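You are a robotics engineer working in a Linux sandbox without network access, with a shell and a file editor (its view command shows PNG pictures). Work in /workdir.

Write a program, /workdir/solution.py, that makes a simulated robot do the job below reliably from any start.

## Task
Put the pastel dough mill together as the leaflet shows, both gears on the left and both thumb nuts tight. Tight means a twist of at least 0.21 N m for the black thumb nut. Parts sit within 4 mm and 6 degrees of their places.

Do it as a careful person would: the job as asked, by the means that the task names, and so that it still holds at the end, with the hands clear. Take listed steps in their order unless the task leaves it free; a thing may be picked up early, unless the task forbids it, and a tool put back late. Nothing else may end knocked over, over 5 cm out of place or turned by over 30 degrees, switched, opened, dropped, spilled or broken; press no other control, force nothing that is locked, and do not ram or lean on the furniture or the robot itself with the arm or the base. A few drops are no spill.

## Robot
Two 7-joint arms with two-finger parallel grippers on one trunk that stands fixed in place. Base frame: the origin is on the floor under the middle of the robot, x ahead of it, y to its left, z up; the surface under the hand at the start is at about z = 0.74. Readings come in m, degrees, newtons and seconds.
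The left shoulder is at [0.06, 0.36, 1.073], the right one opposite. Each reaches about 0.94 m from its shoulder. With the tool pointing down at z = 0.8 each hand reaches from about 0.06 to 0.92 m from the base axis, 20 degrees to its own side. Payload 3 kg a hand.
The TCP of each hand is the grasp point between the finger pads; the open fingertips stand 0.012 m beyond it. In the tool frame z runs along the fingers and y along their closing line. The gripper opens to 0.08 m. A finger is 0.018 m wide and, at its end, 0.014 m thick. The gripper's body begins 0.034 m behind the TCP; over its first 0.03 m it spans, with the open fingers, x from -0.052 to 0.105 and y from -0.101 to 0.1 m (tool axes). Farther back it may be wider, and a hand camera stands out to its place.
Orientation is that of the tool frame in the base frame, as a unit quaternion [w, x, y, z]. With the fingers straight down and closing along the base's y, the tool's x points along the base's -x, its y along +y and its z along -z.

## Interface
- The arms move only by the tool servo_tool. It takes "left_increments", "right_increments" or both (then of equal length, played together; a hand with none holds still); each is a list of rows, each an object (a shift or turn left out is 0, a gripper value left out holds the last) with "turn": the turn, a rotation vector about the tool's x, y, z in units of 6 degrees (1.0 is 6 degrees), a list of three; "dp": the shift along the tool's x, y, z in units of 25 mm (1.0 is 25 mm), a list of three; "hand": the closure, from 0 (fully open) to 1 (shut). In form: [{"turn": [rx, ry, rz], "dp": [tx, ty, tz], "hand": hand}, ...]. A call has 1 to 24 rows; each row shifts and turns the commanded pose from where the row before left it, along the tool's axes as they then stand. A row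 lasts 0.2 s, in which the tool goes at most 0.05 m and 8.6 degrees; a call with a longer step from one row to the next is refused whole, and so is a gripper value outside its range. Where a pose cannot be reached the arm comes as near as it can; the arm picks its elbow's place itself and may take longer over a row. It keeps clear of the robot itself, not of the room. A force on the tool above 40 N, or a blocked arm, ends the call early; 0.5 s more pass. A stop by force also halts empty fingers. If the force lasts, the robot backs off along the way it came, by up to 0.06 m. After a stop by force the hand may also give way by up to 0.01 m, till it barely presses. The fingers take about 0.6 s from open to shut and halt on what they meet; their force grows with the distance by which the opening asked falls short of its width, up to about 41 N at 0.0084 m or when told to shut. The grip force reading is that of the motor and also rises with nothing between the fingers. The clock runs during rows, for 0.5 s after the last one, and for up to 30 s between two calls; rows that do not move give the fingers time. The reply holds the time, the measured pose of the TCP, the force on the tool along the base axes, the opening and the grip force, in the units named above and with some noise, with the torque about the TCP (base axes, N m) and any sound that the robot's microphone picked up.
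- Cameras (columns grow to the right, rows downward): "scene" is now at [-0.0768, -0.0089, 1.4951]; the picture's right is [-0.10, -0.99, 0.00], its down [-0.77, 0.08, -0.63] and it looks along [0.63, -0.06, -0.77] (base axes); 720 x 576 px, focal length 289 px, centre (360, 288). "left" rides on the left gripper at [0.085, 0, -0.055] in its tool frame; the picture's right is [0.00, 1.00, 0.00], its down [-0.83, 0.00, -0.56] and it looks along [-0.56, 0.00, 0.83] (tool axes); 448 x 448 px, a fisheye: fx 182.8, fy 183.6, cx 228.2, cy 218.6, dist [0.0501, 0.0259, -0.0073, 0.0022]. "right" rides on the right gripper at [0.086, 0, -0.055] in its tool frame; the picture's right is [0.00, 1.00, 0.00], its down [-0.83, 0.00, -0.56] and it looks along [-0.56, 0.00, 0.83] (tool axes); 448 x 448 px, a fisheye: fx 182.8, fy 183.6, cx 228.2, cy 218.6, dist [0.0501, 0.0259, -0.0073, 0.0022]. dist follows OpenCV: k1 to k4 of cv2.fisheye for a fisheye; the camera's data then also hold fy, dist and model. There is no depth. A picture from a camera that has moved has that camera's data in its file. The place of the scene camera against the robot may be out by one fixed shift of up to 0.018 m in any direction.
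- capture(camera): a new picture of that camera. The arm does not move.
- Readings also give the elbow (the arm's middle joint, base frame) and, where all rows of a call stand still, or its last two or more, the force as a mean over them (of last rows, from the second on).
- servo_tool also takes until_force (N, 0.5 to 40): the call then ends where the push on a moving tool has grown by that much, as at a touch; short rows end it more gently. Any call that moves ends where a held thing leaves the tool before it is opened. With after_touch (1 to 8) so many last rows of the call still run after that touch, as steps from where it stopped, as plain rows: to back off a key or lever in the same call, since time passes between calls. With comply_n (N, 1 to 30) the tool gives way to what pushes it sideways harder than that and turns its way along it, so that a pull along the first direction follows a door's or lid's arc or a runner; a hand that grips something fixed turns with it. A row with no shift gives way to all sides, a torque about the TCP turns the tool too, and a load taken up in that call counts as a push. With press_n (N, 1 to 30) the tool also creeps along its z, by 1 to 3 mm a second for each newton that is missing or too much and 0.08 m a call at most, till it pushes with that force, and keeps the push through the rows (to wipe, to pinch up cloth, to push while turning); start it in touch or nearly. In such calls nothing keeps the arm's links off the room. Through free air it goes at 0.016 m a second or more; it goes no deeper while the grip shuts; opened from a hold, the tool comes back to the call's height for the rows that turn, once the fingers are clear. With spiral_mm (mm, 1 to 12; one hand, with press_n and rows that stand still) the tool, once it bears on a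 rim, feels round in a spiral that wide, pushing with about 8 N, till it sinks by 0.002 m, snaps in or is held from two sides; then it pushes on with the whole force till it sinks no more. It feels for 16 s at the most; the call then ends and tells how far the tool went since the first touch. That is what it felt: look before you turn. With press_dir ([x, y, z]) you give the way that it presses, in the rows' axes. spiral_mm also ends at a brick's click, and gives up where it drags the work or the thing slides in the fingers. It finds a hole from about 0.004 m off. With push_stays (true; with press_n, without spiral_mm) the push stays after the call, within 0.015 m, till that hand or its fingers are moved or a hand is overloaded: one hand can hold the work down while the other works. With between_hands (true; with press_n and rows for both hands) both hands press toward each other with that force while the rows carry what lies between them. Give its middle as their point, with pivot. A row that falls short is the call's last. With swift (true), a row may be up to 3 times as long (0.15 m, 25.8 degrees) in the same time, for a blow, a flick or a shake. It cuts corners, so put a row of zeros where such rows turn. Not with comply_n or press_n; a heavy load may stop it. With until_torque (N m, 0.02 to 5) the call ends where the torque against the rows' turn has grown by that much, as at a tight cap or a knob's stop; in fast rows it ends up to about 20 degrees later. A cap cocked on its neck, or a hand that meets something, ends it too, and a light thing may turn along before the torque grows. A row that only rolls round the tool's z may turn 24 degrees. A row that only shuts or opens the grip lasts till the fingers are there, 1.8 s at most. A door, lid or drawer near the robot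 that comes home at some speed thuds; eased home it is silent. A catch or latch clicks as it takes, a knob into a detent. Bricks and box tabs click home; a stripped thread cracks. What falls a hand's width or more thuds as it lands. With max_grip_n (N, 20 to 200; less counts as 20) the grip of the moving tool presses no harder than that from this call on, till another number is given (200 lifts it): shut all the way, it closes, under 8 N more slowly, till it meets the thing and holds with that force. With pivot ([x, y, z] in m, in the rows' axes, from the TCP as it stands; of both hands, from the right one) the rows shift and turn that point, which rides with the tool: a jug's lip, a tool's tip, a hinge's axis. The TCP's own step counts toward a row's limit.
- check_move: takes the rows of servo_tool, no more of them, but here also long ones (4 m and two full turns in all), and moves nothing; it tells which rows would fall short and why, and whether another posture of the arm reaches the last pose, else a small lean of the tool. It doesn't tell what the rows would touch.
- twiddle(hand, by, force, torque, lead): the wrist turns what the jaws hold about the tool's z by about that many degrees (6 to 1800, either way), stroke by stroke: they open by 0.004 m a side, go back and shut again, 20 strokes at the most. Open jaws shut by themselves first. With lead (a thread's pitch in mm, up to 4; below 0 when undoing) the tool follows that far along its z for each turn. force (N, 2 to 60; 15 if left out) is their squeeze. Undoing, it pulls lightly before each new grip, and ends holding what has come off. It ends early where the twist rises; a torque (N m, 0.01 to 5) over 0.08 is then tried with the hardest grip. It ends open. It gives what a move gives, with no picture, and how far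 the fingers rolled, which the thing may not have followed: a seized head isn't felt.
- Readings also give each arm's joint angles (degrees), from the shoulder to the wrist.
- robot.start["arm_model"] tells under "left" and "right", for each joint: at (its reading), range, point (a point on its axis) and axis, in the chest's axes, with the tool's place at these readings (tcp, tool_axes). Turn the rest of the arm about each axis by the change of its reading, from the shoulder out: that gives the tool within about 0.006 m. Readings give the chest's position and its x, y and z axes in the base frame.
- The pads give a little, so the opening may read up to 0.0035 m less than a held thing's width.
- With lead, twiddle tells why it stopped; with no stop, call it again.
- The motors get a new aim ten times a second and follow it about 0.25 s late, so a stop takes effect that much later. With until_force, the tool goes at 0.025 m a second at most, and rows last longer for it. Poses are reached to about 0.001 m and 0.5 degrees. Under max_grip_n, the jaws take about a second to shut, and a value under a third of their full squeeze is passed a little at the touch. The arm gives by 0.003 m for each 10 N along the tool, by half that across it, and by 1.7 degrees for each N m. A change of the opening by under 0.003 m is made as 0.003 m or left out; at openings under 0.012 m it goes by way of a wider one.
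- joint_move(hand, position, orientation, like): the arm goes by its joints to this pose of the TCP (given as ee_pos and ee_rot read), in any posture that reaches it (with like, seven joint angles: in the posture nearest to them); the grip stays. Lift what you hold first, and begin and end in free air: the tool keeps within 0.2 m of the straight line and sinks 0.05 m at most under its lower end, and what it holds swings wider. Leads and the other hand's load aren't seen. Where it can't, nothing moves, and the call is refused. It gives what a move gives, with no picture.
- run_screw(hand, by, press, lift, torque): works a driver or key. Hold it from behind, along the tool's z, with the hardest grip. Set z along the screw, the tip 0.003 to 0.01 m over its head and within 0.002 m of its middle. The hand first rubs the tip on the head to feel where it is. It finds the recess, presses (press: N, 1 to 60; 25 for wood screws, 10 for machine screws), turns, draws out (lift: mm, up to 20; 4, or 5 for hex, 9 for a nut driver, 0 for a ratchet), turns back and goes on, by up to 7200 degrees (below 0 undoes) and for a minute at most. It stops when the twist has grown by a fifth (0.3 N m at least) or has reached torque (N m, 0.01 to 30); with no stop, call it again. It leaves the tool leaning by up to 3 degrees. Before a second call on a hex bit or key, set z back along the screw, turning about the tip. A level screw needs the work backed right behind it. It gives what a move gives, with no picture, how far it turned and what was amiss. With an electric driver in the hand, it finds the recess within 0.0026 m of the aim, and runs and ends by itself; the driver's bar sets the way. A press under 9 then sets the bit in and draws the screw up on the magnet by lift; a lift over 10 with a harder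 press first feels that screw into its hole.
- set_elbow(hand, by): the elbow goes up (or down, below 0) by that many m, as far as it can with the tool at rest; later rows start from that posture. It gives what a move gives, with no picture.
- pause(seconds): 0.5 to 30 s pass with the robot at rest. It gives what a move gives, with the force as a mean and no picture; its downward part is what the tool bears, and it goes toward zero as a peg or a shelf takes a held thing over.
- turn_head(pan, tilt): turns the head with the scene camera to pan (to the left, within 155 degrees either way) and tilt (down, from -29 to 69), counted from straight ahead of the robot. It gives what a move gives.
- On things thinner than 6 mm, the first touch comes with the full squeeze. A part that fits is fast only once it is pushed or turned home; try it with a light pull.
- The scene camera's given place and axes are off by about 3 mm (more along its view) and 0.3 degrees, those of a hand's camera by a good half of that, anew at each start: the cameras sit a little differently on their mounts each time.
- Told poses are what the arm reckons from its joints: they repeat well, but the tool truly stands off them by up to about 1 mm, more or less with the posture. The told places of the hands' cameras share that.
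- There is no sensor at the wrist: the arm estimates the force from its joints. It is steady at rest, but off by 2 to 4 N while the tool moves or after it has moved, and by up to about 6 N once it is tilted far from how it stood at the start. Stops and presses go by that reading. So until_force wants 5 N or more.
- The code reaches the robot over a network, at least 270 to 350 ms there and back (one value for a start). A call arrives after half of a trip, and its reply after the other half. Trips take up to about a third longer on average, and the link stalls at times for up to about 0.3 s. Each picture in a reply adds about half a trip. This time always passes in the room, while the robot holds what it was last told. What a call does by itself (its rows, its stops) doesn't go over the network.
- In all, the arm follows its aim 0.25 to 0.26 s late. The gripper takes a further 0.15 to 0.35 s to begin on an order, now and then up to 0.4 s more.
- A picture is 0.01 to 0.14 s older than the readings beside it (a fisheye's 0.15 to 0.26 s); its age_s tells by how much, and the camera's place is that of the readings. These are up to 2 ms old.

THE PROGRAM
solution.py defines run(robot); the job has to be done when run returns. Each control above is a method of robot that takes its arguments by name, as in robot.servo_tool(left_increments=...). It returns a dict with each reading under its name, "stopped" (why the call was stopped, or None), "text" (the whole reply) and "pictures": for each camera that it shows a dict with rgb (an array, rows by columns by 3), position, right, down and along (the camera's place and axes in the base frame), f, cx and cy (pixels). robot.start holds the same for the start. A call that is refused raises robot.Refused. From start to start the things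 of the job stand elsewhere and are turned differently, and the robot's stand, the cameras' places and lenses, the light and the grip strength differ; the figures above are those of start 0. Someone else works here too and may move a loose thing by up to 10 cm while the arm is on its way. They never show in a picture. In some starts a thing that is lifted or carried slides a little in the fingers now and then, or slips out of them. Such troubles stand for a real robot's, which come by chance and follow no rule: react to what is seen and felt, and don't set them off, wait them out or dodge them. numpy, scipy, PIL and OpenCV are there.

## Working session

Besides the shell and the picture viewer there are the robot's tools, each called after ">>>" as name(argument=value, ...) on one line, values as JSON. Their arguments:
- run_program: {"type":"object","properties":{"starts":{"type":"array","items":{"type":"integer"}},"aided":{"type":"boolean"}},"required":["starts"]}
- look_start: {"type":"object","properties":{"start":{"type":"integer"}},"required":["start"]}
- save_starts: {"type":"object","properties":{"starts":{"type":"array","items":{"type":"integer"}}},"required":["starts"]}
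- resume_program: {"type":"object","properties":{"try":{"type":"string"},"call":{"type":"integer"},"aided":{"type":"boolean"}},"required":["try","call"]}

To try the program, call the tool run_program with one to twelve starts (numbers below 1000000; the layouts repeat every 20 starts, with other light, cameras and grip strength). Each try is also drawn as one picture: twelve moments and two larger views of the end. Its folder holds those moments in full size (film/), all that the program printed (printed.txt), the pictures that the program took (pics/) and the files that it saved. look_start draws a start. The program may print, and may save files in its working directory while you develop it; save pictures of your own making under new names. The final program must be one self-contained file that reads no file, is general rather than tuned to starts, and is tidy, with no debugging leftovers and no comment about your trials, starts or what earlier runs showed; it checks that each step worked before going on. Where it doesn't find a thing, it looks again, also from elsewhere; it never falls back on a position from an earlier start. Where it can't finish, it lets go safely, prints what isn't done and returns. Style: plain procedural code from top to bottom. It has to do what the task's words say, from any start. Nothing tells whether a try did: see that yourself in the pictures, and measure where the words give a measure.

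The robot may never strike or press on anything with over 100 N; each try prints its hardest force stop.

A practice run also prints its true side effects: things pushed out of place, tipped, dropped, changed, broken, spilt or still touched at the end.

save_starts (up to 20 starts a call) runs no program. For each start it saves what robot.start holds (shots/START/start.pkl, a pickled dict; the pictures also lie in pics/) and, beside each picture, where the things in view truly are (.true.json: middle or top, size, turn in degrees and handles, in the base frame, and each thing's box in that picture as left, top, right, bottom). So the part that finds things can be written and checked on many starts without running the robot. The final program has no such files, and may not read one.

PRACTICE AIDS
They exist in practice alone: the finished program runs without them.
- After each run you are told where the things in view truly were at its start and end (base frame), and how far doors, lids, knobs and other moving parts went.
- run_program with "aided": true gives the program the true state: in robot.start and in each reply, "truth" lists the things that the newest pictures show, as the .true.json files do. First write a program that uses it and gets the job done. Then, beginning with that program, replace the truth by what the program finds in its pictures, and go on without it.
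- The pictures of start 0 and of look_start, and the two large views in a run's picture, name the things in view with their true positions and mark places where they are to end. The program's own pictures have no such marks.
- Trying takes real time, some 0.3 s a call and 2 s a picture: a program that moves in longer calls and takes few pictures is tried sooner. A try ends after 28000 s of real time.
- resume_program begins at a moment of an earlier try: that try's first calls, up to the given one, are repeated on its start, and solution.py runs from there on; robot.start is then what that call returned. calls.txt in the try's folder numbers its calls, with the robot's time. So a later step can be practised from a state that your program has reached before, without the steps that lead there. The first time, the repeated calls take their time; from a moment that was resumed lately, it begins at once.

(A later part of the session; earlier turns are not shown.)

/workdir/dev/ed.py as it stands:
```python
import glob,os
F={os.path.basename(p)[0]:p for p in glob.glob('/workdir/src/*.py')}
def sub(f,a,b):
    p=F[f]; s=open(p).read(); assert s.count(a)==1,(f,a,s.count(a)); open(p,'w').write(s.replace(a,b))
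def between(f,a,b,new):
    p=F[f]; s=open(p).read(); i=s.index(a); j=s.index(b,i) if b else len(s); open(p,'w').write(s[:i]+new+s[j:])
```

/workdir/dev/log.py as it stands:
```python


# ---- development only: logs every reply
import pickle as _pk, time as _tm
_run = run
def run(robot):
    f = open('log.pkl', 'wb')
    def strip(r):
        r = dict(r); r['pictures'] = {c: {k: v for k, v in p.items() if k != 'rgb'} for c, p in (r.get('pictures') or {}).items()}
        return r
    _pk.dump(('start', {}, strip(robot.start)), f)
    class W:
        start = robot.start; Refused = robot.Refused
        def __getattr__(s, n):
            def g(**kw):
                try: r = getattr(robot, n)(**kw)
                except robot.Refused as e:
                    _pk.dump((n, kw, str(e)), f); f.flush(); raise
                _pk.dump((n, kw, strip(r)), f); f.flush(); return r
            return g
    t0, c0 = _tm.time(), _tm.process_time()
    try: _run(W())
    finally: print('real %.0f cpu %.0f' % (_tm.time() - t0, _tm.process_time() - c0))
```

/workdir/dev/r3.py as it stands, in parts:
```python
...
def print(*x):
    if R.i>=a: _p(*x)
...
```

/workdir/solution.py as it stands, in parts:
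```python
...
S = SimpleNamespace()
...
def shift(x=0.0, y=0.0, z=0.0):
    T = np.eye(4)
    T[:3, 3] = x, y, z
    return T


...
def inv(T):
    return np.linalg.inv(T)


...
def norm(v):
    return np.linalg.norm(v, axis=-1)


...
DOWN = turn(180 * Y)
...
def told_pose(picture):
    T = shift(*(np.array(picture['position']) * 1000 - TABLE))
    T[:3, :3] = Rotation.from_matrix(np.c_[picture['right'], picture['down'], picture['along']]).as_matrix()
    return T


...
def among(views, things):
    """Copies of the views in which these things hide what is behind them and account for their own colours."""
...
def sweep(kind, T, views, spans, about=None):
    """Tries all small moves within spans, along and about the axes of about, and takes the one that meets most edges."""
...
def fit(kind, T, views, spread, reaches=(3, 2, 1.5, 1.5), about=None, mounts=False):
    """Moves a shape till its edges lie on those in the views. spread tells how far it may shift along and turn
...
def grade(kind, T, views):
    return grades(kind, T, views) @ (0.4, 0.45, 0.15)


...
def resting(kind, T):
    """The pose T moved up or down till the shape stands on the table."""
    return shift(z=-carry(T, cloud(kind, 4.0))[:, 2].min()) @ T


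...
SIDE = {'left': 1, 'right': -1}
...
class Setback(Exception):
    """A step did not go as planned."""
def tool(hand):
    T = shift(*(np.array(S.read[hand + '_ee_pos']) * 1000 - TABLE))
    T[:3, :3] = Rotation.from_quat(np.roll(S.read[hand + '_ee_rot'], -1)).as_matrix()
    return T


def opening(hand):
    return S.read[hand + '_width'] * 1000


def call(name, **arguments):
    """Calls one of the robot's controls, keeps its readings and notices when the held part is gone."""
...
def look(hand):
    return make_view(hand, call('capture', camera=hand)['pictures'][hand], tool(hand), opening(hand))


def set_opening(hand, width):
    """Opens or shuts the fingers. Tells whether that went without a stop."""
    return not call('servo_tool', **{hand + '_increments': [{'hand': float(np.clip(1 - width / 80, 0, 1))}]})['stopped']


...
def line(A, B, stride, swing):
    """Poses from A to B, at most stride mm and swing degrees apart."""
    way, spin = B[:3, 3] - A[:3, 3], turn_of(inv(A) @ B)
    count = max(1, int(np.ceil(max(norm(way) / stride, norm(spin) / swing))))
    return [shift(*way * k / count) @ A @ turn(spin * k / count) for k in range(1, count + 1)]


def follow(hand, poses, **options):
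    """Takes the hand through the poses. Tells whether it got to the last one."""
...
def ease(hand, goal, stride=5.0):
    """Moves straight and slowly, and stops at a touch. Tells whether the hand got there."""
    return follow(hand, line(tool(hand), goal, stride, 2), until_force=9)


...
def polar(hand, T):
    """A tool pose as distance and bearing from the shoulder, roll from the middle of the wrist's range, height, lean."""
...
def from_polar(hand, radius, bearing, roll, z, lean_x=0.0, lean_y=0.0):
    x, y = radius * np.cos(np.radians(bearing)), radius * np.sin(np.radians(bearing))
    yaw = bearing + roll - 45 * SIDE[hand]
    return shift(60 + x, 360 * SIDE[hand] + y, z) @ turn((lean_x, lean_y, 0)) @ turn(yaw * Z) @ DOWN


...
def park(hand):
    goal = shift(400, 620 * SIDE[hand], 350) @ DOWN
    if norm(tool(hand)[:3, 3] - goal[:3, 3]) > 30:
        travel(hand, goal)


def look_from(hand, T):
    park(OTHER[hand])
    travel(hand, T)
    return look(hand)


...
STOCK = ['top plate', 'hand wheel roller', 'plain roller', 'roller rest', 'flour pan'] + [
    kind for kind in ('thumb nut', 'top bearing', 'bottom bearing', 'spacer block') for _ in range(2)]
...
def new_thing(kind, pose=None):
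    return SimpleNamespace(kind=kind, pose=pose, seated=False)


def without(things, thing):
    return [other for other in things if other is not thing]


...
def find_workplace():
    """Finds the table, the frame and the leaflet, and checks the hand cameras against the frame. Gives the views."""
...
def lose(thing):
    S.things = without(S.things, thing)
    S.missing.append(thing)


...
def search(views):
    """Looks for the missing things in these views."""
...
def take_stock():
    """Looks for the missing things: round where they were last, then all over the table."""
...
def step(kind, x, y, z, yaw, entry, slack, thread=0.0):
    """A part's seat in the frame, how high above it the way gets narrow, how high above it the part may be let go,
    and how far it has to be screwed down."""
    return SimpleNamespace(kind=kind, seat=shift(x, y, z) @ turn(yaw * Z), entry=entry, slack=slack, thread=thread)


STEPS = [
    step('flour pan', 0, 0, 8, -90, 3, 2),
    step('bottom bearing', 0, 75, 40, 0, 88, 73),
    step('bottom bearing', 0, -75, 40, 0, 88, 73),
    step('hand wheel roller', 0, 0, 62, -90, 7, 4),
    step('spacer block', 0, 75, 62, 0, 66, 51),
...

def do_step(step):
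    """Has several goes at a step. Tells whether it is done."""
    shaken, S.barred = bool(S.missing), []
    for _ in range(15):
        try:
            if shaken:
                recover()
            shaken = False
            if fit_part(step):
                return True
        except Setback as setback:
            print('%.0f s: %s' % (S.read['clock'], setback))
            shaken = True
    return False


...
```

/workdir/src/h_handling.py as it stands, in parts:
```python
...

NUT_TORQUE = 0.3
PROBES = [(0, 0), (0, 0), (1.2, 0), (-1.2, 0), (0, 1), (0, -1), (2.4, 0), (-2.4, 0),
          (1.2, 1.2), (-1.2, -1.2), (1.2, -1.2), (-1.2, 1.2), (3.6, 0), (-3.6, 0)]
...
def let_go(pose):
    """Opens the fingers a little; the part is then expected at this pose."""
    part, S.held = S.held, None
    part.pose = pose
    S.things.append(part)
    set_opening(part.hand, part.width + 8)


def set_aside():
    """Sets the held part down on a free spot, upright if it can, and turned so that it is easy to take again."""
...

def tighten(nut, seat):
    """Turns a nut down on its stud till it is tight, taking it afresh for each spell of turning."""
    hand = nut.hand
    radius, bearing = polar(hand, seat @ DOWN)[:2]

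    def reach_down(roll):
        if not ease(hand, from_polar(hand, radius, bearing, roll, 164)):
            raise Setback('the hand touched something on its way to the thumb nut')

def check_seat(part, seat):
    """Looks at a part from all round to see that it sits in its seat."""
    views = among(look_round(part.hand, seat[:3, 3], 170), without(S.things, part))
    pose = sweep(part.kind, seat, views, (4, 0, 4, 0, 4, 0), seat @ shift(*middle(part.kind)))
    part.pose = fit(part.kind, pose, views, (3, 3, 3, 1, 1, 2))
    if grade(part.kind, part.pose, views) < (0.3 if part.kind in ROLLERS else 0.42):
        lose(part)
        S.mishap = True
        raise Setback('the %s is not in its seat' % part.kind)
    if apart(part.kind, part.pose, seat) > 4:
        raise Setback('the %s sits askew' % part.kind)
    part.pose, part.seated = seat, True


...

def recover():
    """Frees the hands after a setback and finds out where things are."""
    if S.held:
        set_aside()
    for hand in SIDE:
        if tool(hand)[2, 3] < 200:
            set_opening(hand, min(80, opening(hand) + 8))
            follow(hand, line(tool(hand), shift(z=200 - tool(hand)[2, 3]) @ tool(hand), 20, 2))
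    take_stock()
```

```bash
cd /workdir; python3 - <<'EOF'
exec(open('/workdir/dev/ed.py').read())
between('h','def tighten(nut, seat):','def check_seat(part, seat):','''def round_nut(hand, seat, roll):
    """The tool pose in which the fingers stand round a nut on its stud."""
    return from_polar(hand, *polar(hand, seat @ DOWN)[:2], roll, 164)


def tighten(nut, seat):
    """Turns a nut down on its stud till it is tight, taking it afresh for each spell of turning."""
    hand = nut.hand
    if norm(tool(hand)[:3, 3] - seat[:3, 3]) > 45:
        look_from(hand, round_nut(hand, seat, 0))
        set_opening(hand, 48)
        if not ease(hand, round_nut(hand, seat, 0)):
            raise Setback('the hand touched something on its way to the thumb nut')
    for _ in range(6):
        stopped = call('twiddle', hand=hand, by=1800, force=15, torque=NUT_TORQUE, lead=NUT_PITCH)['stopped']
        ease(hand, round_nut(hand, seat, polar(hand, tool(hand))[2]))
        views = among([look(hand)], without(S.things, nut))
        pose = sweep(nut.kind, seat @ shift(z=3.5), views, (0, 0, 7, 0, 0, 0))
        nut.pose = fit(nut.kind, pose, views, (0.05, 0.05, 3, 0.1, 0.1, 0.1))
        if grade(nut.kind, nut.pose, views) < 0.3:
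            lose(nut)
            S.mishap = True
            raise Setback('the thumb nut has left its stud')
        if 'torque asked for' in (stopped or ''):
            return
    raise Setback('the thumb nut does not come tight')


''')
sub('h','NUT_TORQUE = 0.3\n','NUT_TORQUE, NUT_PITCH = 0.3, 1.25\n')
between('h','def recover():',None,'''def raise_hands():
    for hand in SIDE:
        if tool(hand)[2, 3] < 200:
            set_opening(hand, min(80, opening(hand) + 8))
            follow(hand, line(tool(hand), shift(z=200 - tool(hand)[2, 3]) @ tool(hand), 20, 2))


def recover():
    """Frees the hands after a setback and finds out where things are."""
    if S.held:
        set_aside()
    raise_hands()
    take_stock()
''')
between('i','def run(robot):',None,'''def wind_up():
    """Sets down what is held, at worst on what lies under it, and takes both hands clear."""
    for attempt in range(4):
        try:
            if S.held and attempt < 2:
                set_aside()
            elif S.held:
                hand = S.held.hand
                ease(hand, resting(S.held.kind, tool(hand) @ S.held.grip) @ inv(S.held.grip), 3)
                let_go(tool(hand) @ S.held.grip)
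            raise_hands()
            for hand in SIDE:
                park(hand)
            return
        except Setback as setback:
            report(setback)


def run(robot):
    S.robot, S.read, S.held, S.mishap = robot, dict(robot.start), None, False
    S.frame, S.things, S.missing, S.barred = new_thing('frame'), [], [new_thing(kind) for kind in STOCK], []
    S.rays, S.table_tone = {}, {}
    S.mount = {hand: inv(tool(hand)) @ told_pose(robot.start['pictures'][hand]) for hand in SIDE}
    to_do = list(STEPS)
    try:
        search(find_workplace())
        while to_do and do_step(to_do[0]):
            to_do.pop(0)
    except Setback as setback:
        report(setback)
    wind_up()
    print('Not done: ' + ', '.join(step.kind for step in to_do) if to_do else 'The mill is together.')
''')
sub('i','''            print('%.0f s: %s' % (S.read['clock'], setback))
            shaken = True''','''            report(setback)
            shaken = True''')
sub('i','''def do_step(step):''','''def report(setback):
    print('At %.0f s, %s.' % (S.read['clock'], setback))


def do_step(step):''')
EOF
sed -n '/^def fit_part/,$p' src/h_handling.py; ./build.sh dev/log.py; python3 -m pyflakes solution.py 2>&1 | head; cat /tmp/cs2.py; cat dev/r3.py; cat dev/replay.py
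```

```text
def fit_part(step):
    """One go at a step. Tells whether it is done; if not, room has been made for the next go."""
    seat = S.frame.pose @ step.seat
    parts = [thing for thing in S.things if thing.kind == step.kind and not thing.seated]
    if not parts:
        raise Setback('no %s is to be seen' % step.kind)
    parts.sort(key=lambda part: norm((part.pose - seat)[:3, 3]))
    parts = [part for part in parts if norm((part.pose - seat)[:2, 3]) < 15] or parts
    for part in parts:
        if apart(part.kind, part.pose, seat @ shift(z=step.thread / 2)) < 4 + step.thread / 2:
            part.hand = nearer_hand(seat[:3, 3])
        else:
            plan = plan_fitting(part, step)
            if not plan:
                continue
            pick_up(part, plan)
            seat = lower_into(step)
            let_go(seat @ shift(z=step.thread))
        if step.thread:
            tighten(part, seat)
        check_seat(part, S.frame.pose @ step.seat)
        return True
    make_room(parts)
    return False


def raise_hands():
    for hand in SIDE:
        if tool(hand)[2, 3] < 200:
            set_opening(hand, min(80, opening(hand) + 8))
            follow(hand, line(tool(hand), shift(z=200 - tool(hand)[2, 3]) @ tool(hand), 20, 2))


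def recover():
    """Frees the hands after a setback and finds out where things are."""
    if S.held:
        set_aside()
    raise_hands()
    take_stock()
1475 solution.py
python3.13: No module named pyflakes
exec(open('/workdir/dev/replay.py').read())
out=[]
for d in sys.argv[2:]:
    own(d); got=[]
    wrap('look',lambda v,h: got.append(v))
    def after(r,part,seat):
        V=among(got,without(S.things,part)); pose=fit(part.kind,seat,V,(3,3,3,1,1,2))
        p2=fit(part.kind,seat,V,LOOSE,(5,4,3,2,2,1.5,1.5))
        print(d[-7:],R.i,part.kind[:9],'%.2f %.1f'%(grade(part.kind,pose,V),apart(part.kind,pose,seat)),six(inv(seat)@pose),'| %.2f %.1f'%(grade(part.kind,p2,V),apart(part.kind,p2,seat)),six(inv(seat)@p2),flush=True)
        if sys.argv[1]=='pan': raise Done('')
    wrap('check_seat',after,lambda *a: got.clear())
    replay(d)
"""story of a run: dev/r3.py dir t0 t1 [picture calls]"""
exec(open('/workdir/dev/replay.py').read())
d=sys.argv[1]; own(d); a,b=at(d,float(sys.argv[2])),at(d,float(sys.argv[3])); want=[int(x) for x in sys.argv[4:]]; ims=[]
def say(*x):
    if R.i>=a: print(R.i,*x)
def plan(r,part,*k):
    if r: say('plan',part.kind,r.hand,'cost %.1f'%r.cost,'lean %.0f'%angle(-Z,(r.pose@r.grasp)[:3,2]),'grasp',r.grasp[:3,3].round(),'direct' if r.then else 'move',desc(part.pose))
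wrap('first_workable',plan)
g0=[0]
def cg(r,view):
    p=S.held; c=shift(*carry(g0[0],middle(p.kind))); dd=six(inv(c)@p.grip@inv(g0[0])@c)
    if np.abs(dd).max()>0: say('slide',p.kind,dd)
wrap('check_grip',cg,lambda v: g0.__setitem__(0,S.held.grip.copy()))
wrap('lose',lambda r,t: say('lose',t.kind,desc(t.pose)))
def bm(r,kind,poses,views):
    if r[0]<0.55: say('  match',kind,'%.2f'%r[0],'' if r[1] is None else desc(r[1]))
wrap('best_match',bm)
def lk(v,hand):
    if R.i in want:
        it=[(t.kind,t.pose) for t in S.things if t.kind!='leaflet']+([(S.held.kind,v['tool']@S.held.grip)] if S.held else [])
        im=overlay(v,[],size=560) if os.environ.get('RAW') else overlay(v,it,size=560); cv2.putText(im,str(R.i),(2,14),0,0.5,(0,255,255),1); ims.append(im)
wrap('look',lk)
def ez(r,hand,goal,*k):
    if not r: say('  stop',hand,'miss',(tool(hand)-goal)[:3,3].round(1),S.read[hand+'_wrist_force'],'at',(inv(S.frame.pose)@tool(hand))[:3,3].round(1))
wrap('ease',ez)
_p=print
def print(*x):
    if R.i>=a: _p(*x)
replay(d,b)
if ims: tile(ims,3,'viz/a.png')
"""replay(dir, hooks): runs the code that made a log against its logged replies"""
exec(open('/workdir/dev/off.py').read())
class Done(BaseException): pass
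class Fake:
    class Refused(Exception): pass
    def __init__(s,d,stop=None):
        s.L,s.P=withpics(d); s.start=s.L[0][2]; s.i=0; s.stop=stop
    def __getattr__(s,n):
        def g(**kw):
            s.i+=1
            if s.i>=len(s.L) or (s.stop and s.i>=s.stop): raise Done('end')
            m,k,r=s.L[s.i]
            if m!=n: raise Done('diverged at %d: %s vs logged %s'%(s.i,n,m))
            if isinstance(r,str): raise s.Refused(r)
            if s.i in s.P:
                h=k['camera']; r=dict(r,pictures={h:dict(r['pictures'][h],rgb=cv2.imread(s.P[s.i])[...,::-1])})
            return r
        return g
def wrap(name,after=None,before=None):
    f=globals()[name]
    def g(*a,**k):
        if before: before(*a,**k)
        r=f(*a,**k)
        if after: after(r,*a,**k)
        return r
    globals()[name]=g
def replay(d,stop=None):
    global R
    R=Fake(d,stop)
    try: run(R)
    except Done as e: print(e)
def own(d):
    exec(open(d+'/solution.py').read().split('# ---- development only')[0],globals())
def six(T): return np.r_[T[:3,3],turn_of(T)].round(1)
def quiet(d,stop=None):
    import io,contextlib
    with contextlib.redirect_stdout(io.StringIO()): replay(d,stop)
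def at(d,t):
    for i,(n,k,r) in enumerate(readlog(d)):
        if not isinstance(r,str) and r.get('clock',0)>=t: return i
```

>>> run_program(starts=[60,61,63,65,67,68,73,75,76,79,62,69], aided=true)

```text
start 60: the program ran to its end; ended at 1169 s after 413 calls; force stops 0; side effects: none; picture: runs/015_start60/film.png
truly, at the start (base frame, m): flour pan middle [0.372, 0.304, 0.751], turned -85.0 degrees; bottom bearing middle [0.49, 0.195, 0.751], turned 35.0 degrees; bottom bearing middle [0.546, 0.167, 0.751], turned 28.0 degrees; hand wheel roller middle [0.667, -0.099, 0.769], turned 97.0 degrees; spacer block middle [0.401, 0.182, 0.761], turned -156.0 degrees; spacer block middle [0.521, 0.374, 0.761], turned -116.0 degrees; plain roller middle [0.471, -0.295, 0.78], turned -78.0 degrees; top bearing middle [0.632, 0.18, 0.761], turned -107.0 degrees; top bearing middle [0.599, 0.286, 0.761], turned 8.0 degrees; top plate middle [0.429, -0.052, 0.758], turned -91.0 degrees; black thumb nut middle [0.391, -0.191, 0.752], turned -162.0 degrees; black thumb nut middle [0.369, -0.409, 0.752], turned -163.0 degrees; roller rest middle [0.511, -0.293, 0.761], turned -78.0 degrees; leaflet middle [0.797, 0.285, 0.873], turned -94.0 degrees; wooden rest middle [0.429, -0.052, 0.747], turned -91.0 degrees
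truly, at the end (base frame, m): flour pan middle [0.558, -0.05, 0.759], turned -90.0 degrees; bottom bearing middle [0.558, -0.125, 0.791], turned 90.0 degrees; hand wheel roller middle [0.558, -0.067, 0.802], turned -90.0 degrees; spacer block middle [0.558, 0.025, 0.823], turned 90.0 degrees; spacer block middle [0.558, -0.125, 0.823], turned -89.0 degrees; plain roller middle [0.559, -0.043, 0.844], turned -90.0 degrees; top bearing middle [0.558, 0.024, 0.865], turned -90.0 degrees; top bearing middle [0.558, -0.125, 0.865], turned -89.0 degrees; top plate middle [0.558, -0.05, 0.872], turned -90.0 degrees; black thumb nut middle [0.536, 0.025, 0.888], turned 116.0 degrees; black thumb nut middle [0.58, -0.125, 0.888], turned 60.0 degrees
The mill is together.
real 1446 cpu 42

start 61: the program ran to its end; ended at 1472 s after 546 calls; force stops 0; side effects: none; picture: runs/015_start61/film.png
truly, at the start (base frame, m): flour pan middle [0.596, 0.276, 0.751], turned 98.0 degrees; bottom bearing middle [0.427, 0.25, 0.751], turned -124.0 degrees; bottom bearing middle [0.559, 0.124, 0.751], turned -72.0 degrees; hand wheel roller middle [0.747, -0.181, 0.769], turned 59.0 degrees; spacer block middle [0.724, -0.015, 0.761], turned -142.0 degrees; spacer block middle [0.618, 0.157, 0.761], turned 93.0 degrees; plain roller middle [0.543, -0.357, 0.78], turned -89.0 degrees; top bearing middle [0.516, 0.411, 0.761], turned 142.0 degrees; top bearing middle [0.5, 0.221, 0.761], turned 77.0 degrees; top plate middle [0.453, -0.076, 0.758], turned -84.0 degrees; black thumb nut middle [0.475, -0.219, 0.752], turned 86.0 degrees; black thumb nut middle [0.48, -0.31, 0.752], turned -69.0 degrees; roller rest middle [0.583, -0.363, 0.761],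 turned -89.0 degrees; wooden rest middle [0.453, -0.076, 0.747], turned -84.0 degrees; leaflet middle [0.955, 0.196, 0.873], turned -89.0 degrees
truly, at the end (base frame, m): flour pan middle [0.609, -0.051, 0.759], turned 90.0 degrees; bottom bearing middle [0.608, -0.125, 0.791], turned -90.0 degrees; hand wheel roller middle [0.609, -0.067, 0.802], turned -90.0 degrees; spacer block middle [0.608, 0.025, 0.823], turned 90.0 degrees; spacer block middle [0.608, -0.126, 0.823], turned -90.0 degrees; plain roller middle [0.608, -0.043, 0.844], turned -90.0 degrees; top bearing middle [0.608, -0.125, 0.865], turned 90.0 degrees; top bearing middle [0.608, 0.025, 0.865], turned -90.0 degrees; top plate middle [0.609, -0.05, 0.872], turned -90.0 degrees; black thumb nut middle [0.586, 0.025, 0.888], turned 73.0 degrees; black thumb nut middle [0.63, -0.125, 0.888], turned 124.0 degrees
At 507 s, the fingers did not get the spacer block as planned.
At 551 s, the spacer block slipped out of the fingers.
At 826 s, the top bearing slipped out of the fingers.
The mill is together.
real 1770 cpu 77

start 63: the program ran to its end; ended at 1347 s after 628 calls; force stops 1, the hardest at 40 N; side effects: none; picture: runs/015_start63/film.png
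truly, at the start (base frame, m): flour pan middle [0.501, 0.368, 0.751], turned -82.0 degrees; bottom bearing middle [0.592, -0.118, 0.751], turned 179.0 degrees; bottom bearing middle [0.62, 0.282, 0.751], turned -67.0 degrees; hand wheel roller middle [0.609, -0.281, 0.777], turned 58.0 degrees; spacer block middle [0.33, 0.171, 0.761], turned -118.0 degrees; spacer block middle [0.511, 0.202, 0.761], turned 177.0 degrees; plain roller middle [0.453, -0.273, 0.78], turned -89.0 degrees; top bearing middle [0.652, -0.06, 0.761], turned 80.0 degrees; top bearing middle [0.437, 0.255, 0.761], turned 25.0 degrees; top plate middle [0.377, 0.039, 0.758], turned -81.0 degrees; black thumb nut middle [0.347, -0.161, 0.752], turned -141.0 degrees; black thumb nut middle [0.384, -0.284, 0.752], turned -55.0 degrees; roller rest middle [0.493, -0.279, 0.761], turned -89.0 degrees; leaflet middle [0.802, 0.208, 0.873], turned -91.0 degrees; wooden rest middle [0.377, 0.039, 0.747], turned -81.0 degrees
truly, at the end (base frame, m): flour pan middle [0.509, 0.0, 0.759], turned -90.0 degrees; bottom bearing middle [0.508, -0.075, 0.791], turned -90.0 degrees; hand wheel roller middle [0.508, -0.017, 0.802], turned -90.0 degrees; spacer block middle [0.508, -0.075, 0.823], turned 90.0 degrees; spacer block middle [0.508, 0.075, 0.823], turned 90.0 degrees; plain roller middle [0.508, 0.006, 0.844], turned -90.0 degrees; top bearing middle [0.508, -0.076, 0.865], turned 90.0 degrees; top bearing middle [0.508, 0.075, 0.865], turned 89.0 degrees; top plate middle [0.336, 0.054, 0.758], turned -75.0 degrees; black thumb nut middle [0.347, -0.161, 0.752], turned -141.0 degrees; black thumb nut middle [0.384, -0.284, 0.752], turned -55.0 degrees
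At 422 s, not everything lies where it was seen.
At 580 s, not everything lies where it was seen.
At 826 s, the top plate slipped out of the fingers.
At 863 s, the hand touched something on its way to the top plate.
At 901 s, the hand touched something on its way to the top plate.
At 937 s, the hand touched something on its way to the top plate.
At 973 s, the hand touched something on its way to the top plate.
At 1009 s, the hand touched something on its way to the top plate.
At 1046 s, the hand touched something on its way to the top plate.
At 1082 s, the hand touched something on its way to the top plate.
At 1118 s, the hand touched something on its way to the top plate.
At 1154 s, the hand touched something on its way to the top plate.
At 1190 s, the hand touched something on its way to the top plate.
At 1227 s, the hand touched something on its way to the top plate.
At 1263 s, the hand touched something on its way to the top plate.
At 1301 s, the hand touched something on its way to the top plate.
At 1337 s, the hand touched something on its way to the top plate.
Not done: top plate, thumb nut, thumb nut
real 1586 cpu 87

start 65: the program ran to its end; ended at 1487 s after 541 calls; force stops 0; side effects: none; picture: runs/015_start65/film.png
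truly, at the start (base frame, m): flour pan middle [0.499, 0.249, 0.751], turned 178.0 degrees; bottom bearing middle [0.399, 0.362, 0.751], turned 27.0 degrees; bottom bearing middle [0.525, 0.45, 0.751], turned 129.0 degrees; hand wheel roller middle [0.626, -0.038, 0.769], turned 41.0 degrees; spacer block middle [0.342, 0.372, 0.761], turned -20.0 degrees; spacer block middle [0.367, 0.184, 0.761], turned -80.0 degrees; plain roller middle [0.403, -0.244, 0.78], turned -83.0 degrees; top bearing middle [0.382, 0.236, 0.761], turned -131.0 degrees; top bearing middle [0.64, 0.285, 0.761], turned 27.0 degrees; top plate middle [0.367, 0.035, 0.758], turned -91.0 degrees; black thumb nut middle [0.291, -0.085, 0.752], turned 3.0 degrees; black thumb nut middle [0.31, -0.162, 0.752], turned -60.0 degrees; roller rest middle [0.444, -0.246, 0.761], turned -83.0 degrees
truly, at the end (base frame, m): flour pan middle [0.508, 0.049, 0.759], turned 90.0 degrees; bottom bearing middle [0.508, -0.025, 0.791], turned 90.0 degrees; hand wheel roller middle [0.508, 0.034, 0.802], turned -90.0 degrees; spacer block middle [0.508, 0.125, 0.823], turned -90.0 degrees; spacer block middle [0.508, -0.025, 0.823], turned 90.0 degrees; plain roller middle [0.508, 0.057, 0.844], turned -90.0 degrees; top bearing middle [0.508, 0.125, 0.865], turned -89.0 degrees; top bearing middle [0.508, -0.026, 0.865], turned 90.0 degrees; top plate middle [0.508, 0.05, 0.872], turned -90.0 degrees; black thumb nut middle [0.486, 0.125, 0.888], turned -53.0 degrees; black thumb nut middle [0.53, -0.025, 0.888], turned 105.0 degrees
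At 305 s, the hand wheel roller slipped out of the fingers.
At 419 s, the spacer block slipped out of the fingers.
At 596 s, the spacer block slipped out of the fingers.
At 670 s, not everything lies where it was seen.
The mill is together.
real 1774 cpu 62

start 67: the program ran to its end; ended at 1461 s after 501 calls; force stops 1, the hardest at 40 N; side effects: none; picture: runs/015_start67/film.png
truly, at the start (base frame, m): flour pan middle [0.574, 0.37, 0.751], turned 100.0 degrees; bottom bearing middle [0.557, 0.214, 0.751], turned 99.0 degrees; bottom bearing middle [0.511, 0.265, 0.751], turned -175.0 degrees; hand wheel roller middle [0.646, -0.269, 0.78], turned -106.0 degrees; spacer block middle [0.485, 0.367, 0.761], turned 150.0 degrees; spacer block middle [0.626, 0.211, 0.761], turned -103.0 degrees; plain roller middle [0.576, -0.225, 0.78], turned -106.0 degrees; top bearing middle [0.365, 0.237, 0.761], turned 103.0 degrees; top bearing middle [0.422, 0.219, 0.761], turned -140.0 degrees; top plate middle [0.424, 0.086, 0.758], turned -85.0 degrees; black thumb nut middle [0.47, -0.094, 0.752], turned 169.0 degrees; black thumb nut middle [0.432, -0.211, 0.752], turned -148.0 degrees; roller rest middle [0.613, -0.242, 0.761], turned -106.0 degrees; leaflet middle [0.809, 0.326, 0.873], turned -90.0 degrees; wooden rest middle [0.424, 0.086, 0.747], turned -85.0 degrees
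truly, at the end (base frame, m): flour pan middle [0.558, 0.049, 0.759], turned 90.0 degrees; hand wheel roller middle [0.558, 0.033, 0.802], turned -90.0 degrees; spacer block middle [0.558, -0.025, 0.823], turned 90.0 degrees; spacer block middle [0.558, 0.125, 0.823], turned -90.0 degrees; plain roller middle [0.558, 0.057, 0.844], turned -90.0 degrees; top bearing middle [0.558, -0.025, 0.865], turned -90.0 degrees; top bearing middle [0.558, 0.125, 0.865], turned 90.0 degrees; top plate middle [0.558, 0.05, 0.872], turned -90.0 degrees; black thumb nut middle [0.536, 0.125, 0.888], turned -67.0 degrees; black thumb nut middle [0.58, -0.025, 0.888], turned 168.0 degrees
At 275 s, the bottom bearing slipped out of the fingers.
At 388 s, the hand wheel roller slipped out of the fingers.
At 458 s, not everything lies where it was seen.
The mill is together.
real 1754 cpu 63

start 68: the program ran to its end; ended at 1264 s after 462 calls; force stops 0; side effects: none; picture: runs/015_start68/film.png
truly, at the start (base frame, m): flour pan middle [0.736, 0.403, 0.751], turned -37.0 degrees; bottom bearing middle [0.616, 0.481, 0.751], turned 93.0 degrees; bottom bearing middle [0.738, -0.03, 0.751], turned 34.0 degrees; hand wheel roller middle [0.712, -0.195, 0.78], turned -83.0 degrees; spacer block middle [0.411, 0.235, 0.761], turned 51.0 degrees; spacer block middle [0.59, 0.225, 0.761], turned -147.0 degrees; plain roller middle [0.629, -0.182, 0.78], turned -83.0 degrees; top bearing middle [0.66, 0.228, 0.761], turned -53.0 degrees; top bearing middle [0.427, 0.334, 0.761], turned -80.0 degrees; top plate middle [0.439, 0.024, 0.758], turned -80.0 degrees; black thumb nut middle [0.511, -0.149, 0.752], turned 81.0 degrees; black thumb nut middle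 [0.458, -0.239, 0.752], turned 72.0 degrees; roller rest middle [0.67, -0.184, 0.761], turned -83.0 degrees; wooden rest middle [0.439, 0.024, 0.747], turned -80.0 degrees; leaflet middle [0.937, 0.263, 0.873], turned -96.0 degrees
truly, at the end (base frame, m): flour pan middle [0.608, 0.05, 0.759], turned -90.0 degrees; bottom bearing middle [0.608, -0.025, 0.791], turned -90.0 degrees; hand wheel roller middle [0.609, 0.033, 0.802], turned -90.0 degrees; spacer block middle [0.608, -0.025, 0.823], turned -90.0 degrees; spacer block middle [0.609, 0.125, 0.823], turned 90.0 degrees; plain roller middle [0.608, 0.057, 0.844], turned -90.0 degrees; top bearing middle [0.608, 0.125, 0.865], turned -89.0 degrees; top bearing middle [0.608, -0.025, 0.865], turned 92.0 degrees; top plate middle [0.608, 0.05, 0.872], turned -90.0 degrees; black thumb nut middle [0.586, 0.125, 0.888], turned -24.0 degrees; black thumb nut middle [0.63, -0.025, 0.888], turned -99.0 degrees
At 114 s, the fingers did not get the flour pan as planned.
The mill is together.
real 1580 cpu 50

start 73: the program ran to its end; ended at 1254 s after 434 calls; force stops 0; side effects: none; picture: runs/015_start73/film.png
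truly, at the start (base frame, m): flour pan middle [0.507, 0.357, 0.751], turned 90.0 degrees; bottom bearing middle [0.686, -0.1, 0.751], turned 62.0 degrees; bottom bearing middle [0.363, 0.147, 0.751], turned 68.0 degrees; hand wheel roller middle [0.67, -0.267, 0.769], turned 75.0 degrees; spacer block middle [0.557, 0.186, 0.761], turned 114.0 degrees; spacer block middle [0.531, 0.105, 0.761], turned 158.0 degrees; plain roller middle [0.466, -0.322, 0.78], turned -81.0 degrees; top bearing middle [0.339, 0.05, 0.761], turned 14.0 degrees; top bearing middle [0.643, 0.068, 0.761], turned 53.0 degrees; top plate middle [0.419, -0.05, 0.758], turned -100.0 degrees; black thumb nut middle [0.39, -0.355, 0.752], turned -52.0 degrees; black thumb nut middle [0.369, -0.436, 0.752], turned -137.0 degrees; roller rest middle [0.507, -0.322, 0.761], turned -81.0 degrees; leaflet middle [0.801, 0.213, 0.873], turned -92.0 degrees; wooden rest middle [0.419, -0.05, 0.747], turned -100.0 degrees
truly, at the end (base frame, m): flour pan middle [0.558, -0.1, 0.759], turned 90.0 degrees; bottom bearing middle [0.558, -0.175, 0.791], turned -90.0 degrees; bottom bearing middle [0.558, -0.025, 0.791], turned -90.0 degrees; hand wheel roller middle [0.558, -0.117, 0.802], turned -90.0 degrees; spacer block middle [0.558, -0.175, 0.823], turned 90.0 degrees; spacer block middle [0.558, -0.025, 0.823], turned -90.0 degrees; plain roller middle [0.558, -0.093, 0.844], turned -90.0 degrees; top bearing middle [0.558, -0.175, 0.865], turned -91.0 degrees; top bearing middle [0.558, -0.024, 0.865], turned -90.0 degrees; top plate middle [0.558, -0.1, 0.872], turned -89.0 degrees; black thumb nut middle [0.536, -0.025, 0.888], turned -5.0 degrees; black thumb nut middle [0.58, -0.175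, 0.888], turned -4.0 degrees
The mill is together.
real 1593 cpu 46

start 75: the program ran to its end; ended at 1172 s after 408 calls; force stops 0; side effects: none; picture: runs/015_start75/film.png
truly, at the start (base frame, m): flour pan middle [0.559, 0.28, 0.751], turned 174.0 degrees; bottom bearing middle [0.564, 0.111, 0.751], turned 130.0 degrees; bottom bearing middle [0.425, 0.214, 0.751], turned -146.0 degrees; hand wheel roller middle [0.722, -0.333, 0.773], turned -155.0 degrees; spacer block middle [0.673, 0.204, 0.761], turned -132.0 degrees; spacer block middle [0.361, 0.284, 0.761], turned -46.0 degrees; plain roller middle [0.562, -0.374, 0.78], turned -69.0 degrees; top bearing middle [0.463, 0.116, 0.761], turned -46.0 degrees; top bearing middle [0.395, 0.126, 0.761], turned 110.0 degrees; top plate middle [0.39, -0.059, 0.758], turned -80.0 degrees; black thumb nut middle [0.45, -0.233, 0.752], turned -92.0 degrees; black thumb nut middle [0.432, -0.42, 0.752], turned -24.0 degrees; roller rest middle [0.602, -0.366, 0.761], turned -69.0 degrees; wooden rest middle [0.39, -0.059, 0.747], turned -80.0 degrees
truly, at the end (base frame, m): flour pan middle [0.558, -0.049, 0.759], turned 90.0 degrees; bottom bearing middle [0.558, 0.025, 0.791], turned 90.0 degrees; bottom bearing middle [0.558, -0.125, 0.791], turned -90.0 degrees; hand wheel roller middle [0.559, -0.068, 0.802], turned -90.0 degrees; spacer block middle [0.558, 0.025, 0.823], turned 90.0 degrees; spacer block middle [0.558, -0.125, 0.823], turned -89.0 degrees; plain roller middle [0.558, -0.043, 0.844], turned -90.0 degrees; top bearing middle [0.558, 0.025, 0.865], turned -90.0 degrees; top bearing middle [0.558, -0.125, 0.865], turned 91.0 degrees; top plate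 middle [0.559, -0.049, 0.872], turned -90.0 degrees; black thumb nut middle [0.536, 0.025, 0.888], turned 94.0 degrees; black thumb nut middle [0.58, -0.125, 0.888], turned -177.0 degrees
The mill is together.
real 1471 cpu 42

start 76: the program ran to its end; ended at 1190 s after 426 calls; force stops 0; side effects: none; picture: runs/015_start76/film.png
truly, at the start (base frame, m): flour pan middle [0.577, 0.296, 0.751], turned 121.0 degrees; bottom bearing middle [0.386, 0.367, 0.751], turned -107.0 degrees; bottom bearing middle [0.449, 0.443, 0.751], turned 163.0 degrees; hand wheel roller middle [0.561, 0.051, 0.769], turned 94.0 degrees; spacer block middle [0.313, 0.28, 0.761], turned -45.0 degrees; spacer block middle [0.374, 0.285, 0.761], turned -133.0 degrees; plain roller middle [0.42, -0.243, 0.78], turned -91.0 degrees; top bearing middle [0.318, 0.23, 0.761], turned -75.0 degrees; top bearing middle [0.334, 0.436, 0.761], turned 73.0 degrees; top plate middle [0.307, 0.036, 0.758], turned -109.0 degrees; black thumb nut middle [0.264, -0.154, 0.752], turned 116.0 degrees; black thumb nut middle [0.304, -0.224, 0.752], turned 50.0 degrees; roller rest middle [0.46, -0.25, 0.761], turned -91.0 degrees; leaflet middle [0.756, 0.342, 0.873], turned -91.0 degrees
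truly, at the end (base frame, m): flour pan middle [0.458, 0.049, 0.759], turned 90.0 degrees; bottom bearing middle [0.458, -0.025, 0.791], turned 90.0 degrees; hand wheel roller middle [0.458, 0.033, 0.802], turned -90.0 degrees; spacer block middle [0.458, -0.025, 0.823], turned -90.0 degrees; plain roller middle [0.459, 0.058, 0.844], turned -90.0 degrees; top bearing middle [0.458, 0.125, 0.865], turned -89.0 degrees; top bearing middle [0.458, -0.025, 0.865], turned 92.0 degrees; top plate middle [0.458, 0.049, 0.872], turned -90.0 degrees; black thumb nut middle [0.436, 0.125, 0.888], turned 40.0 degrees; black thumb nut middle [0.48, -0.025, 0.888], turned -94.0 degrees
The mill is together.
real 1517 cpu 47

start 79: the program ran to its end; ended at 1306 s after 475 calls; force stops 0; side effects: none; picture: runs/015_start79/film.png
truly, at the start (base frame, m): flour pan middle [0.506, 0.134, 0.751], turned 176.0 degrees; bottom bearing middle [0.296, 0.331, 0.751], turned 144.0 degrees; bottom bearing middle [0.527, 0.38, 0.751], turned -39.0 degrees; hand wheel roller middle [0.604, -0.269, 0.78], turned -113.0 degrees; spacer block middle [0.571, -0.063, 0.761], turned 72.0 degrees; spacer block middle [0.456, 0.285, 0.761], turned -73.0 degrees; plain roller middle [0.54, -0.216, 0.78], turned -113.0 degrees; top bearing middle [0.252, 0.269, 0.761], turned 88.0 degrees; top bearing middle [0.26, 0.155, 0.761], turned 18.0 degrees; top plate middle [0.306, -0.002, 0.758], turned -61.0 degrees; black thumb nut middle [0.32, -0.182, 0.752], turned 175.0 degrees; black thumb nut middle [0.255, -0.331, 0.752], turned 74.0 degrees; leaflet middle [0.737, 0.176, 0.873], turned -85.0 degrees; roller rest middle [0.574, -0.237, 0.761], turned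 -113.0 degrees
truly, at the end (base frame, m): flour pan middle [0.458, -0.049, 0.759], turned 90.0 degrees; bottom bearing middle [0.458, 0.025, 0.791], turned 90.0 degrees; hand wheel roller middle [0.458, -0.067, 0.802], turned -90.0 degrees; spacer block middle [0.458, 0.025, 0.823], turned 90.0 degrees; spacer block middle [0.458, -0.125, 0.823], turned -91.0 degrees; plain roller middle [0.458, -0.043, 0.844], turned -90.0 degrees; top bearing middle [0.458, -0.125, 0.865], turned -90.0 degrees; top bearing middle [0.458, 0.025, 0.865], turned -91.0 degrees; top plate middle [0.458, -0.05, 0.872], turned -90.0 degrees; black thumb nut middle [0.436, 0.025, 0.888], turned -6.0 degrees; black thumb nut middle [0.48, -0.125, 0.888], turned -80.0 degrees
At 1011 s, the fingers did not get the thumb nut as planned.
The mill is together.
real 1615 cpu 66

start 62: the program ran to its end; ended at 1264 s after 449 calls; force stops 0; side effects: none; picture: runs/015_start62/film.png
truly, at the start (base frame, m): flour pan middle [0.514, 0.334, 0.751], turned 178.0 degrees; bottom bearing middle [0.379, 0.086, 0.751], turned -148.0 degrees; bottom bearing middle [0.516, 0.177, 0.751], turned 80.0 degrees; hand wheel roller middle [0.679, -0.29, 0.773], turned 173.0 degrees; spacer block middle [0.611, 0.124, 0.761], turned 120.0 degrees; spacer block middle [0.331, 0.302, 0.761], turned -86.0 degrees; plain roller middle [0.516, -0.236, 0.78], turned -111.0 degrees; top bearing middle [0.501, 0.251, 0.761], turned 100.0 degrees; top bearing middle [0.313, 0.239, 0.761], turned -15.0 degrees; top plate middle [0.382, -0.119, 0.758], turned -85.0 degrees; black thumb nut middle [0.395, -0.254, 0.752], turned 141.0 degrees; black thumb nut middle [0.307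, -0.26, 0.752], turned 155.0 degrees; roller rest middle [0.551, -0.256, 0.761], turned -111.0 degrees; wooden rest middle [0.382, -0.119, 0.747], turned -85.0 degrees; leaflet middle [0.83, 0.277, 0.873], turned -84.0 degrees
truly, at the end (base frame, m): flour pan middle [0.508, -0.001, 0.759], turned 90.0 degrees; bottom bearing middle [0.508, -0.075, 0.791], turned 91.0 degrees; hand wheel roller middle [0.508, -0.017, 0.802], turned -90.0 degrees; spacer block middle [0.508, 0.075, 0.823], turned 90.0 degrees; spacer block middle [0.508, -0.075, 0.823], turned -90.0 degrees; plain roller middle [0.508, 0.007, 0.844], turned -90.0 degrees; top bearing middle [0.508, 0.075, 0.865], turned 91.0 degrees; top bearing middle [0.508, -0.075, 0.865], turned 91.0 degrees; top plate middle [0.508, 0.001, 0.872], turned -90.0 degrees; black thumb nut middle [0.486, 0.075, 0.888], turned 62.0 degrees; black thumb nut middle [0.53, -0.075, 0.888], turned 91.0 degrees
The mill is together.
real 1627 cpu 54

start 69: the program ran to its end; ended at 1195 s after 411 calls; force stops 0; side effects: none; picture: runs/015_start69/film.png
truly, at the start (base frame, m): flour pan middle [0.396, 0.261, 0.751], turned -107.0 degrees; bottom bearing middle [0.603, 0.264, 0.751], turned 80.0 degrees; bottom bearing middle [0.524, 0.321, 0.751], turned -104.0 degrees; hand wheel roller middle [0.776, -0.096, 0.769], turned -124.0 degrees; spacer block middle [0.341, 0.112, 0.761], turned 110.0 degrees; spacer block middle [0.62, 0.153, 0.761], turned 93.0 degrees; plain roller middle [0.509, -0.3, 0.78], turned -96.0 degrees; top bearing middle [0.498, 0.269, 0.761], turned 173.0 degrees; top bearing middle [0.557, 0.46, 0.761], turned -102.0 degrees; top plate middle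 [0.424, 0.038, 0.758], turned -101.0 degrees; black thumb nut middle [0.457, -0.161, 0.752], turned -79.0 degrees; black thumb nut middle [0.402, -0.17, 0.752], turned -12.0 degrees; wooden rest middle [0.424, 0.038, 0.747], turned -101.0 degrees; roller rest middle [0.548, -0.31, 0.761], turned -96.0 degrees; leaflet middle [0.849, 0.285, 0.873], turned -83.0 degrees
truly, at the end (base frame, m): flour pan middle [0.558, 0.0, 0.759], turned -90.0 degrees; bottom bearing middle [0.558, -0.075, 0.791], turned -89.0 degrees; hand wheel roller middle [0.558, -0.018, 0.802], turned -90.0 degrees; spacer block middle [0.558, -0.075, 0.823], turned 90.0 degrees; spacer block middle [0.558, 0.075, 0.823], turned -90.0 degrees; plain roller middle [0.558, 0.008, 0.844], turned -90.0 degrees; top bearing middle [0.558, 0.074, 0.865], turned -90.0 degrees; top bearing middle [0.557, -0.076, 0.865], turned -90.0 degrees; top plate middle [0.557, 0.0, 0.872], turned -90.0 degrees; black thumb nut middle [0.536, 0.075, 0.888], turned 96.0 degrees; black thumb nut middle [0.58, -0.075, 0.888], turned -145.0 degrees
The mill is together.
real 1487 cpu 42
```

```bash
cd /workdir; python3 dev/r3.py runs/015_start63 790 940; cat dev/tr.py; cat dev/calls.py
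```

```text
370 plan top plate right cost 4.7 lean 8 grasp [62.  0. 15.] move [377.6  39.5  14.1] yaw 99.6 up [0. 0. 1.]
At 826 s, the top plate slipped out of the fingers.
392 plan top plate right cost 0.1 lean 0 grasp [0. 0. 5.] direct [336.1  53.8  14.2] yaw -75.1 up [-0. -0.  1.]
401   stop right miss [0.4 0.6 6.5] [1.5, -0.6, 1.2] at [-171.3   54.6   26.4]
401 lose top plate [336.4  53.8  14.5] yaw -75.0 up [ 0. -0.  1.]
At 863 s, the hand touched something on its way to the top plate.
410 plan top plate right cost 0.0 lean 0 grasp [0. 0. 5.] direct [336.2  53.8  14.5] yaw -75.0 up [ 0. -0.  1.]
419   stop right miss [0.4 0.1 6.8] [0.2, 0.0, 0.6] at [-171.4   53.9   26.5]
419 lose top plate [336.3  53.6  14.3] yaw -75.1 up [ 0. -0.  1.]
At 901 s, the hand touched something on its way to the top plate.
428 plan top plate right cost 0.0 lean 0 grasp [0. 0. 5.] direct [336.3  53.7  14.2] yaw 105.0 up [ 0. -0.  1.]
436   stop right miss [ 0.4 -0.7  3.1] [0.2, -0.4, -0.7] at [-171.3   53.2   27. ]
436 lose top plate [336.4  53.7  14.5] yaw -75.0 up [-0.  0.  1.]
At 937 s, the hand touched something on its way to the top plate.
end
"""truth changes of a thing: dev/tr.py dir name i0 i1"""
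exec(open('/workdir/dev/off.py').read())
L=readlog(sys.argv[1]); last=None
for i,(n,k,r) in enumerate(L):
    if int(sys.argv[3])<=i<int(sys.argv[4]) and not isinstance(r,str) and r.get('truth') and n=='capture':
        now=[((np.array(t['centre'])*1000-TABLE).round().tolist(),t['yaw'],t.get('tilt')) for t in r['truth'] if sys.argv[2] in t['name']]
        if now!=last and now: print(i,r.get('clock',''),*now)
        last=now
exec(open('/workdir/dev/off.py').read())
L=readlog(sys.argv[1]); a,b=int(sys.argv[2]),int(sys.argv[3]); rd={}
for i,(n,kw,r) in enumerate(L):
    if isinstance(r,str):
        print(i,n,'REFUSED',r[:150]); continue
    rd.update(r)
    if a<=i<b:
        h=kw.get('camera') or kw.get('hand') or next((k.split('_')[0] for k in kw if k.endswith('increments')),'left')
        T=toolT(rd,h); rows=kw.get(h+'_increments',[])
        print(i,n[:5],h[0],len(rows),'g' if 'until_force' in kw else '',rd.get('clock'),T[:3,3].round(1),'yaw%.1f'%np.degrees(np.arctan2(-T[1,0],-T[0,0])),'ln%.1f'%angle(-Z,T[:3,2]),'w%.1f'%(rd[h+'_width']*1000),rd[h+'_wrist_force'],(r.get('stopped') or '')[20:75],r['text'][:70] if n=='check_move' else '')
```

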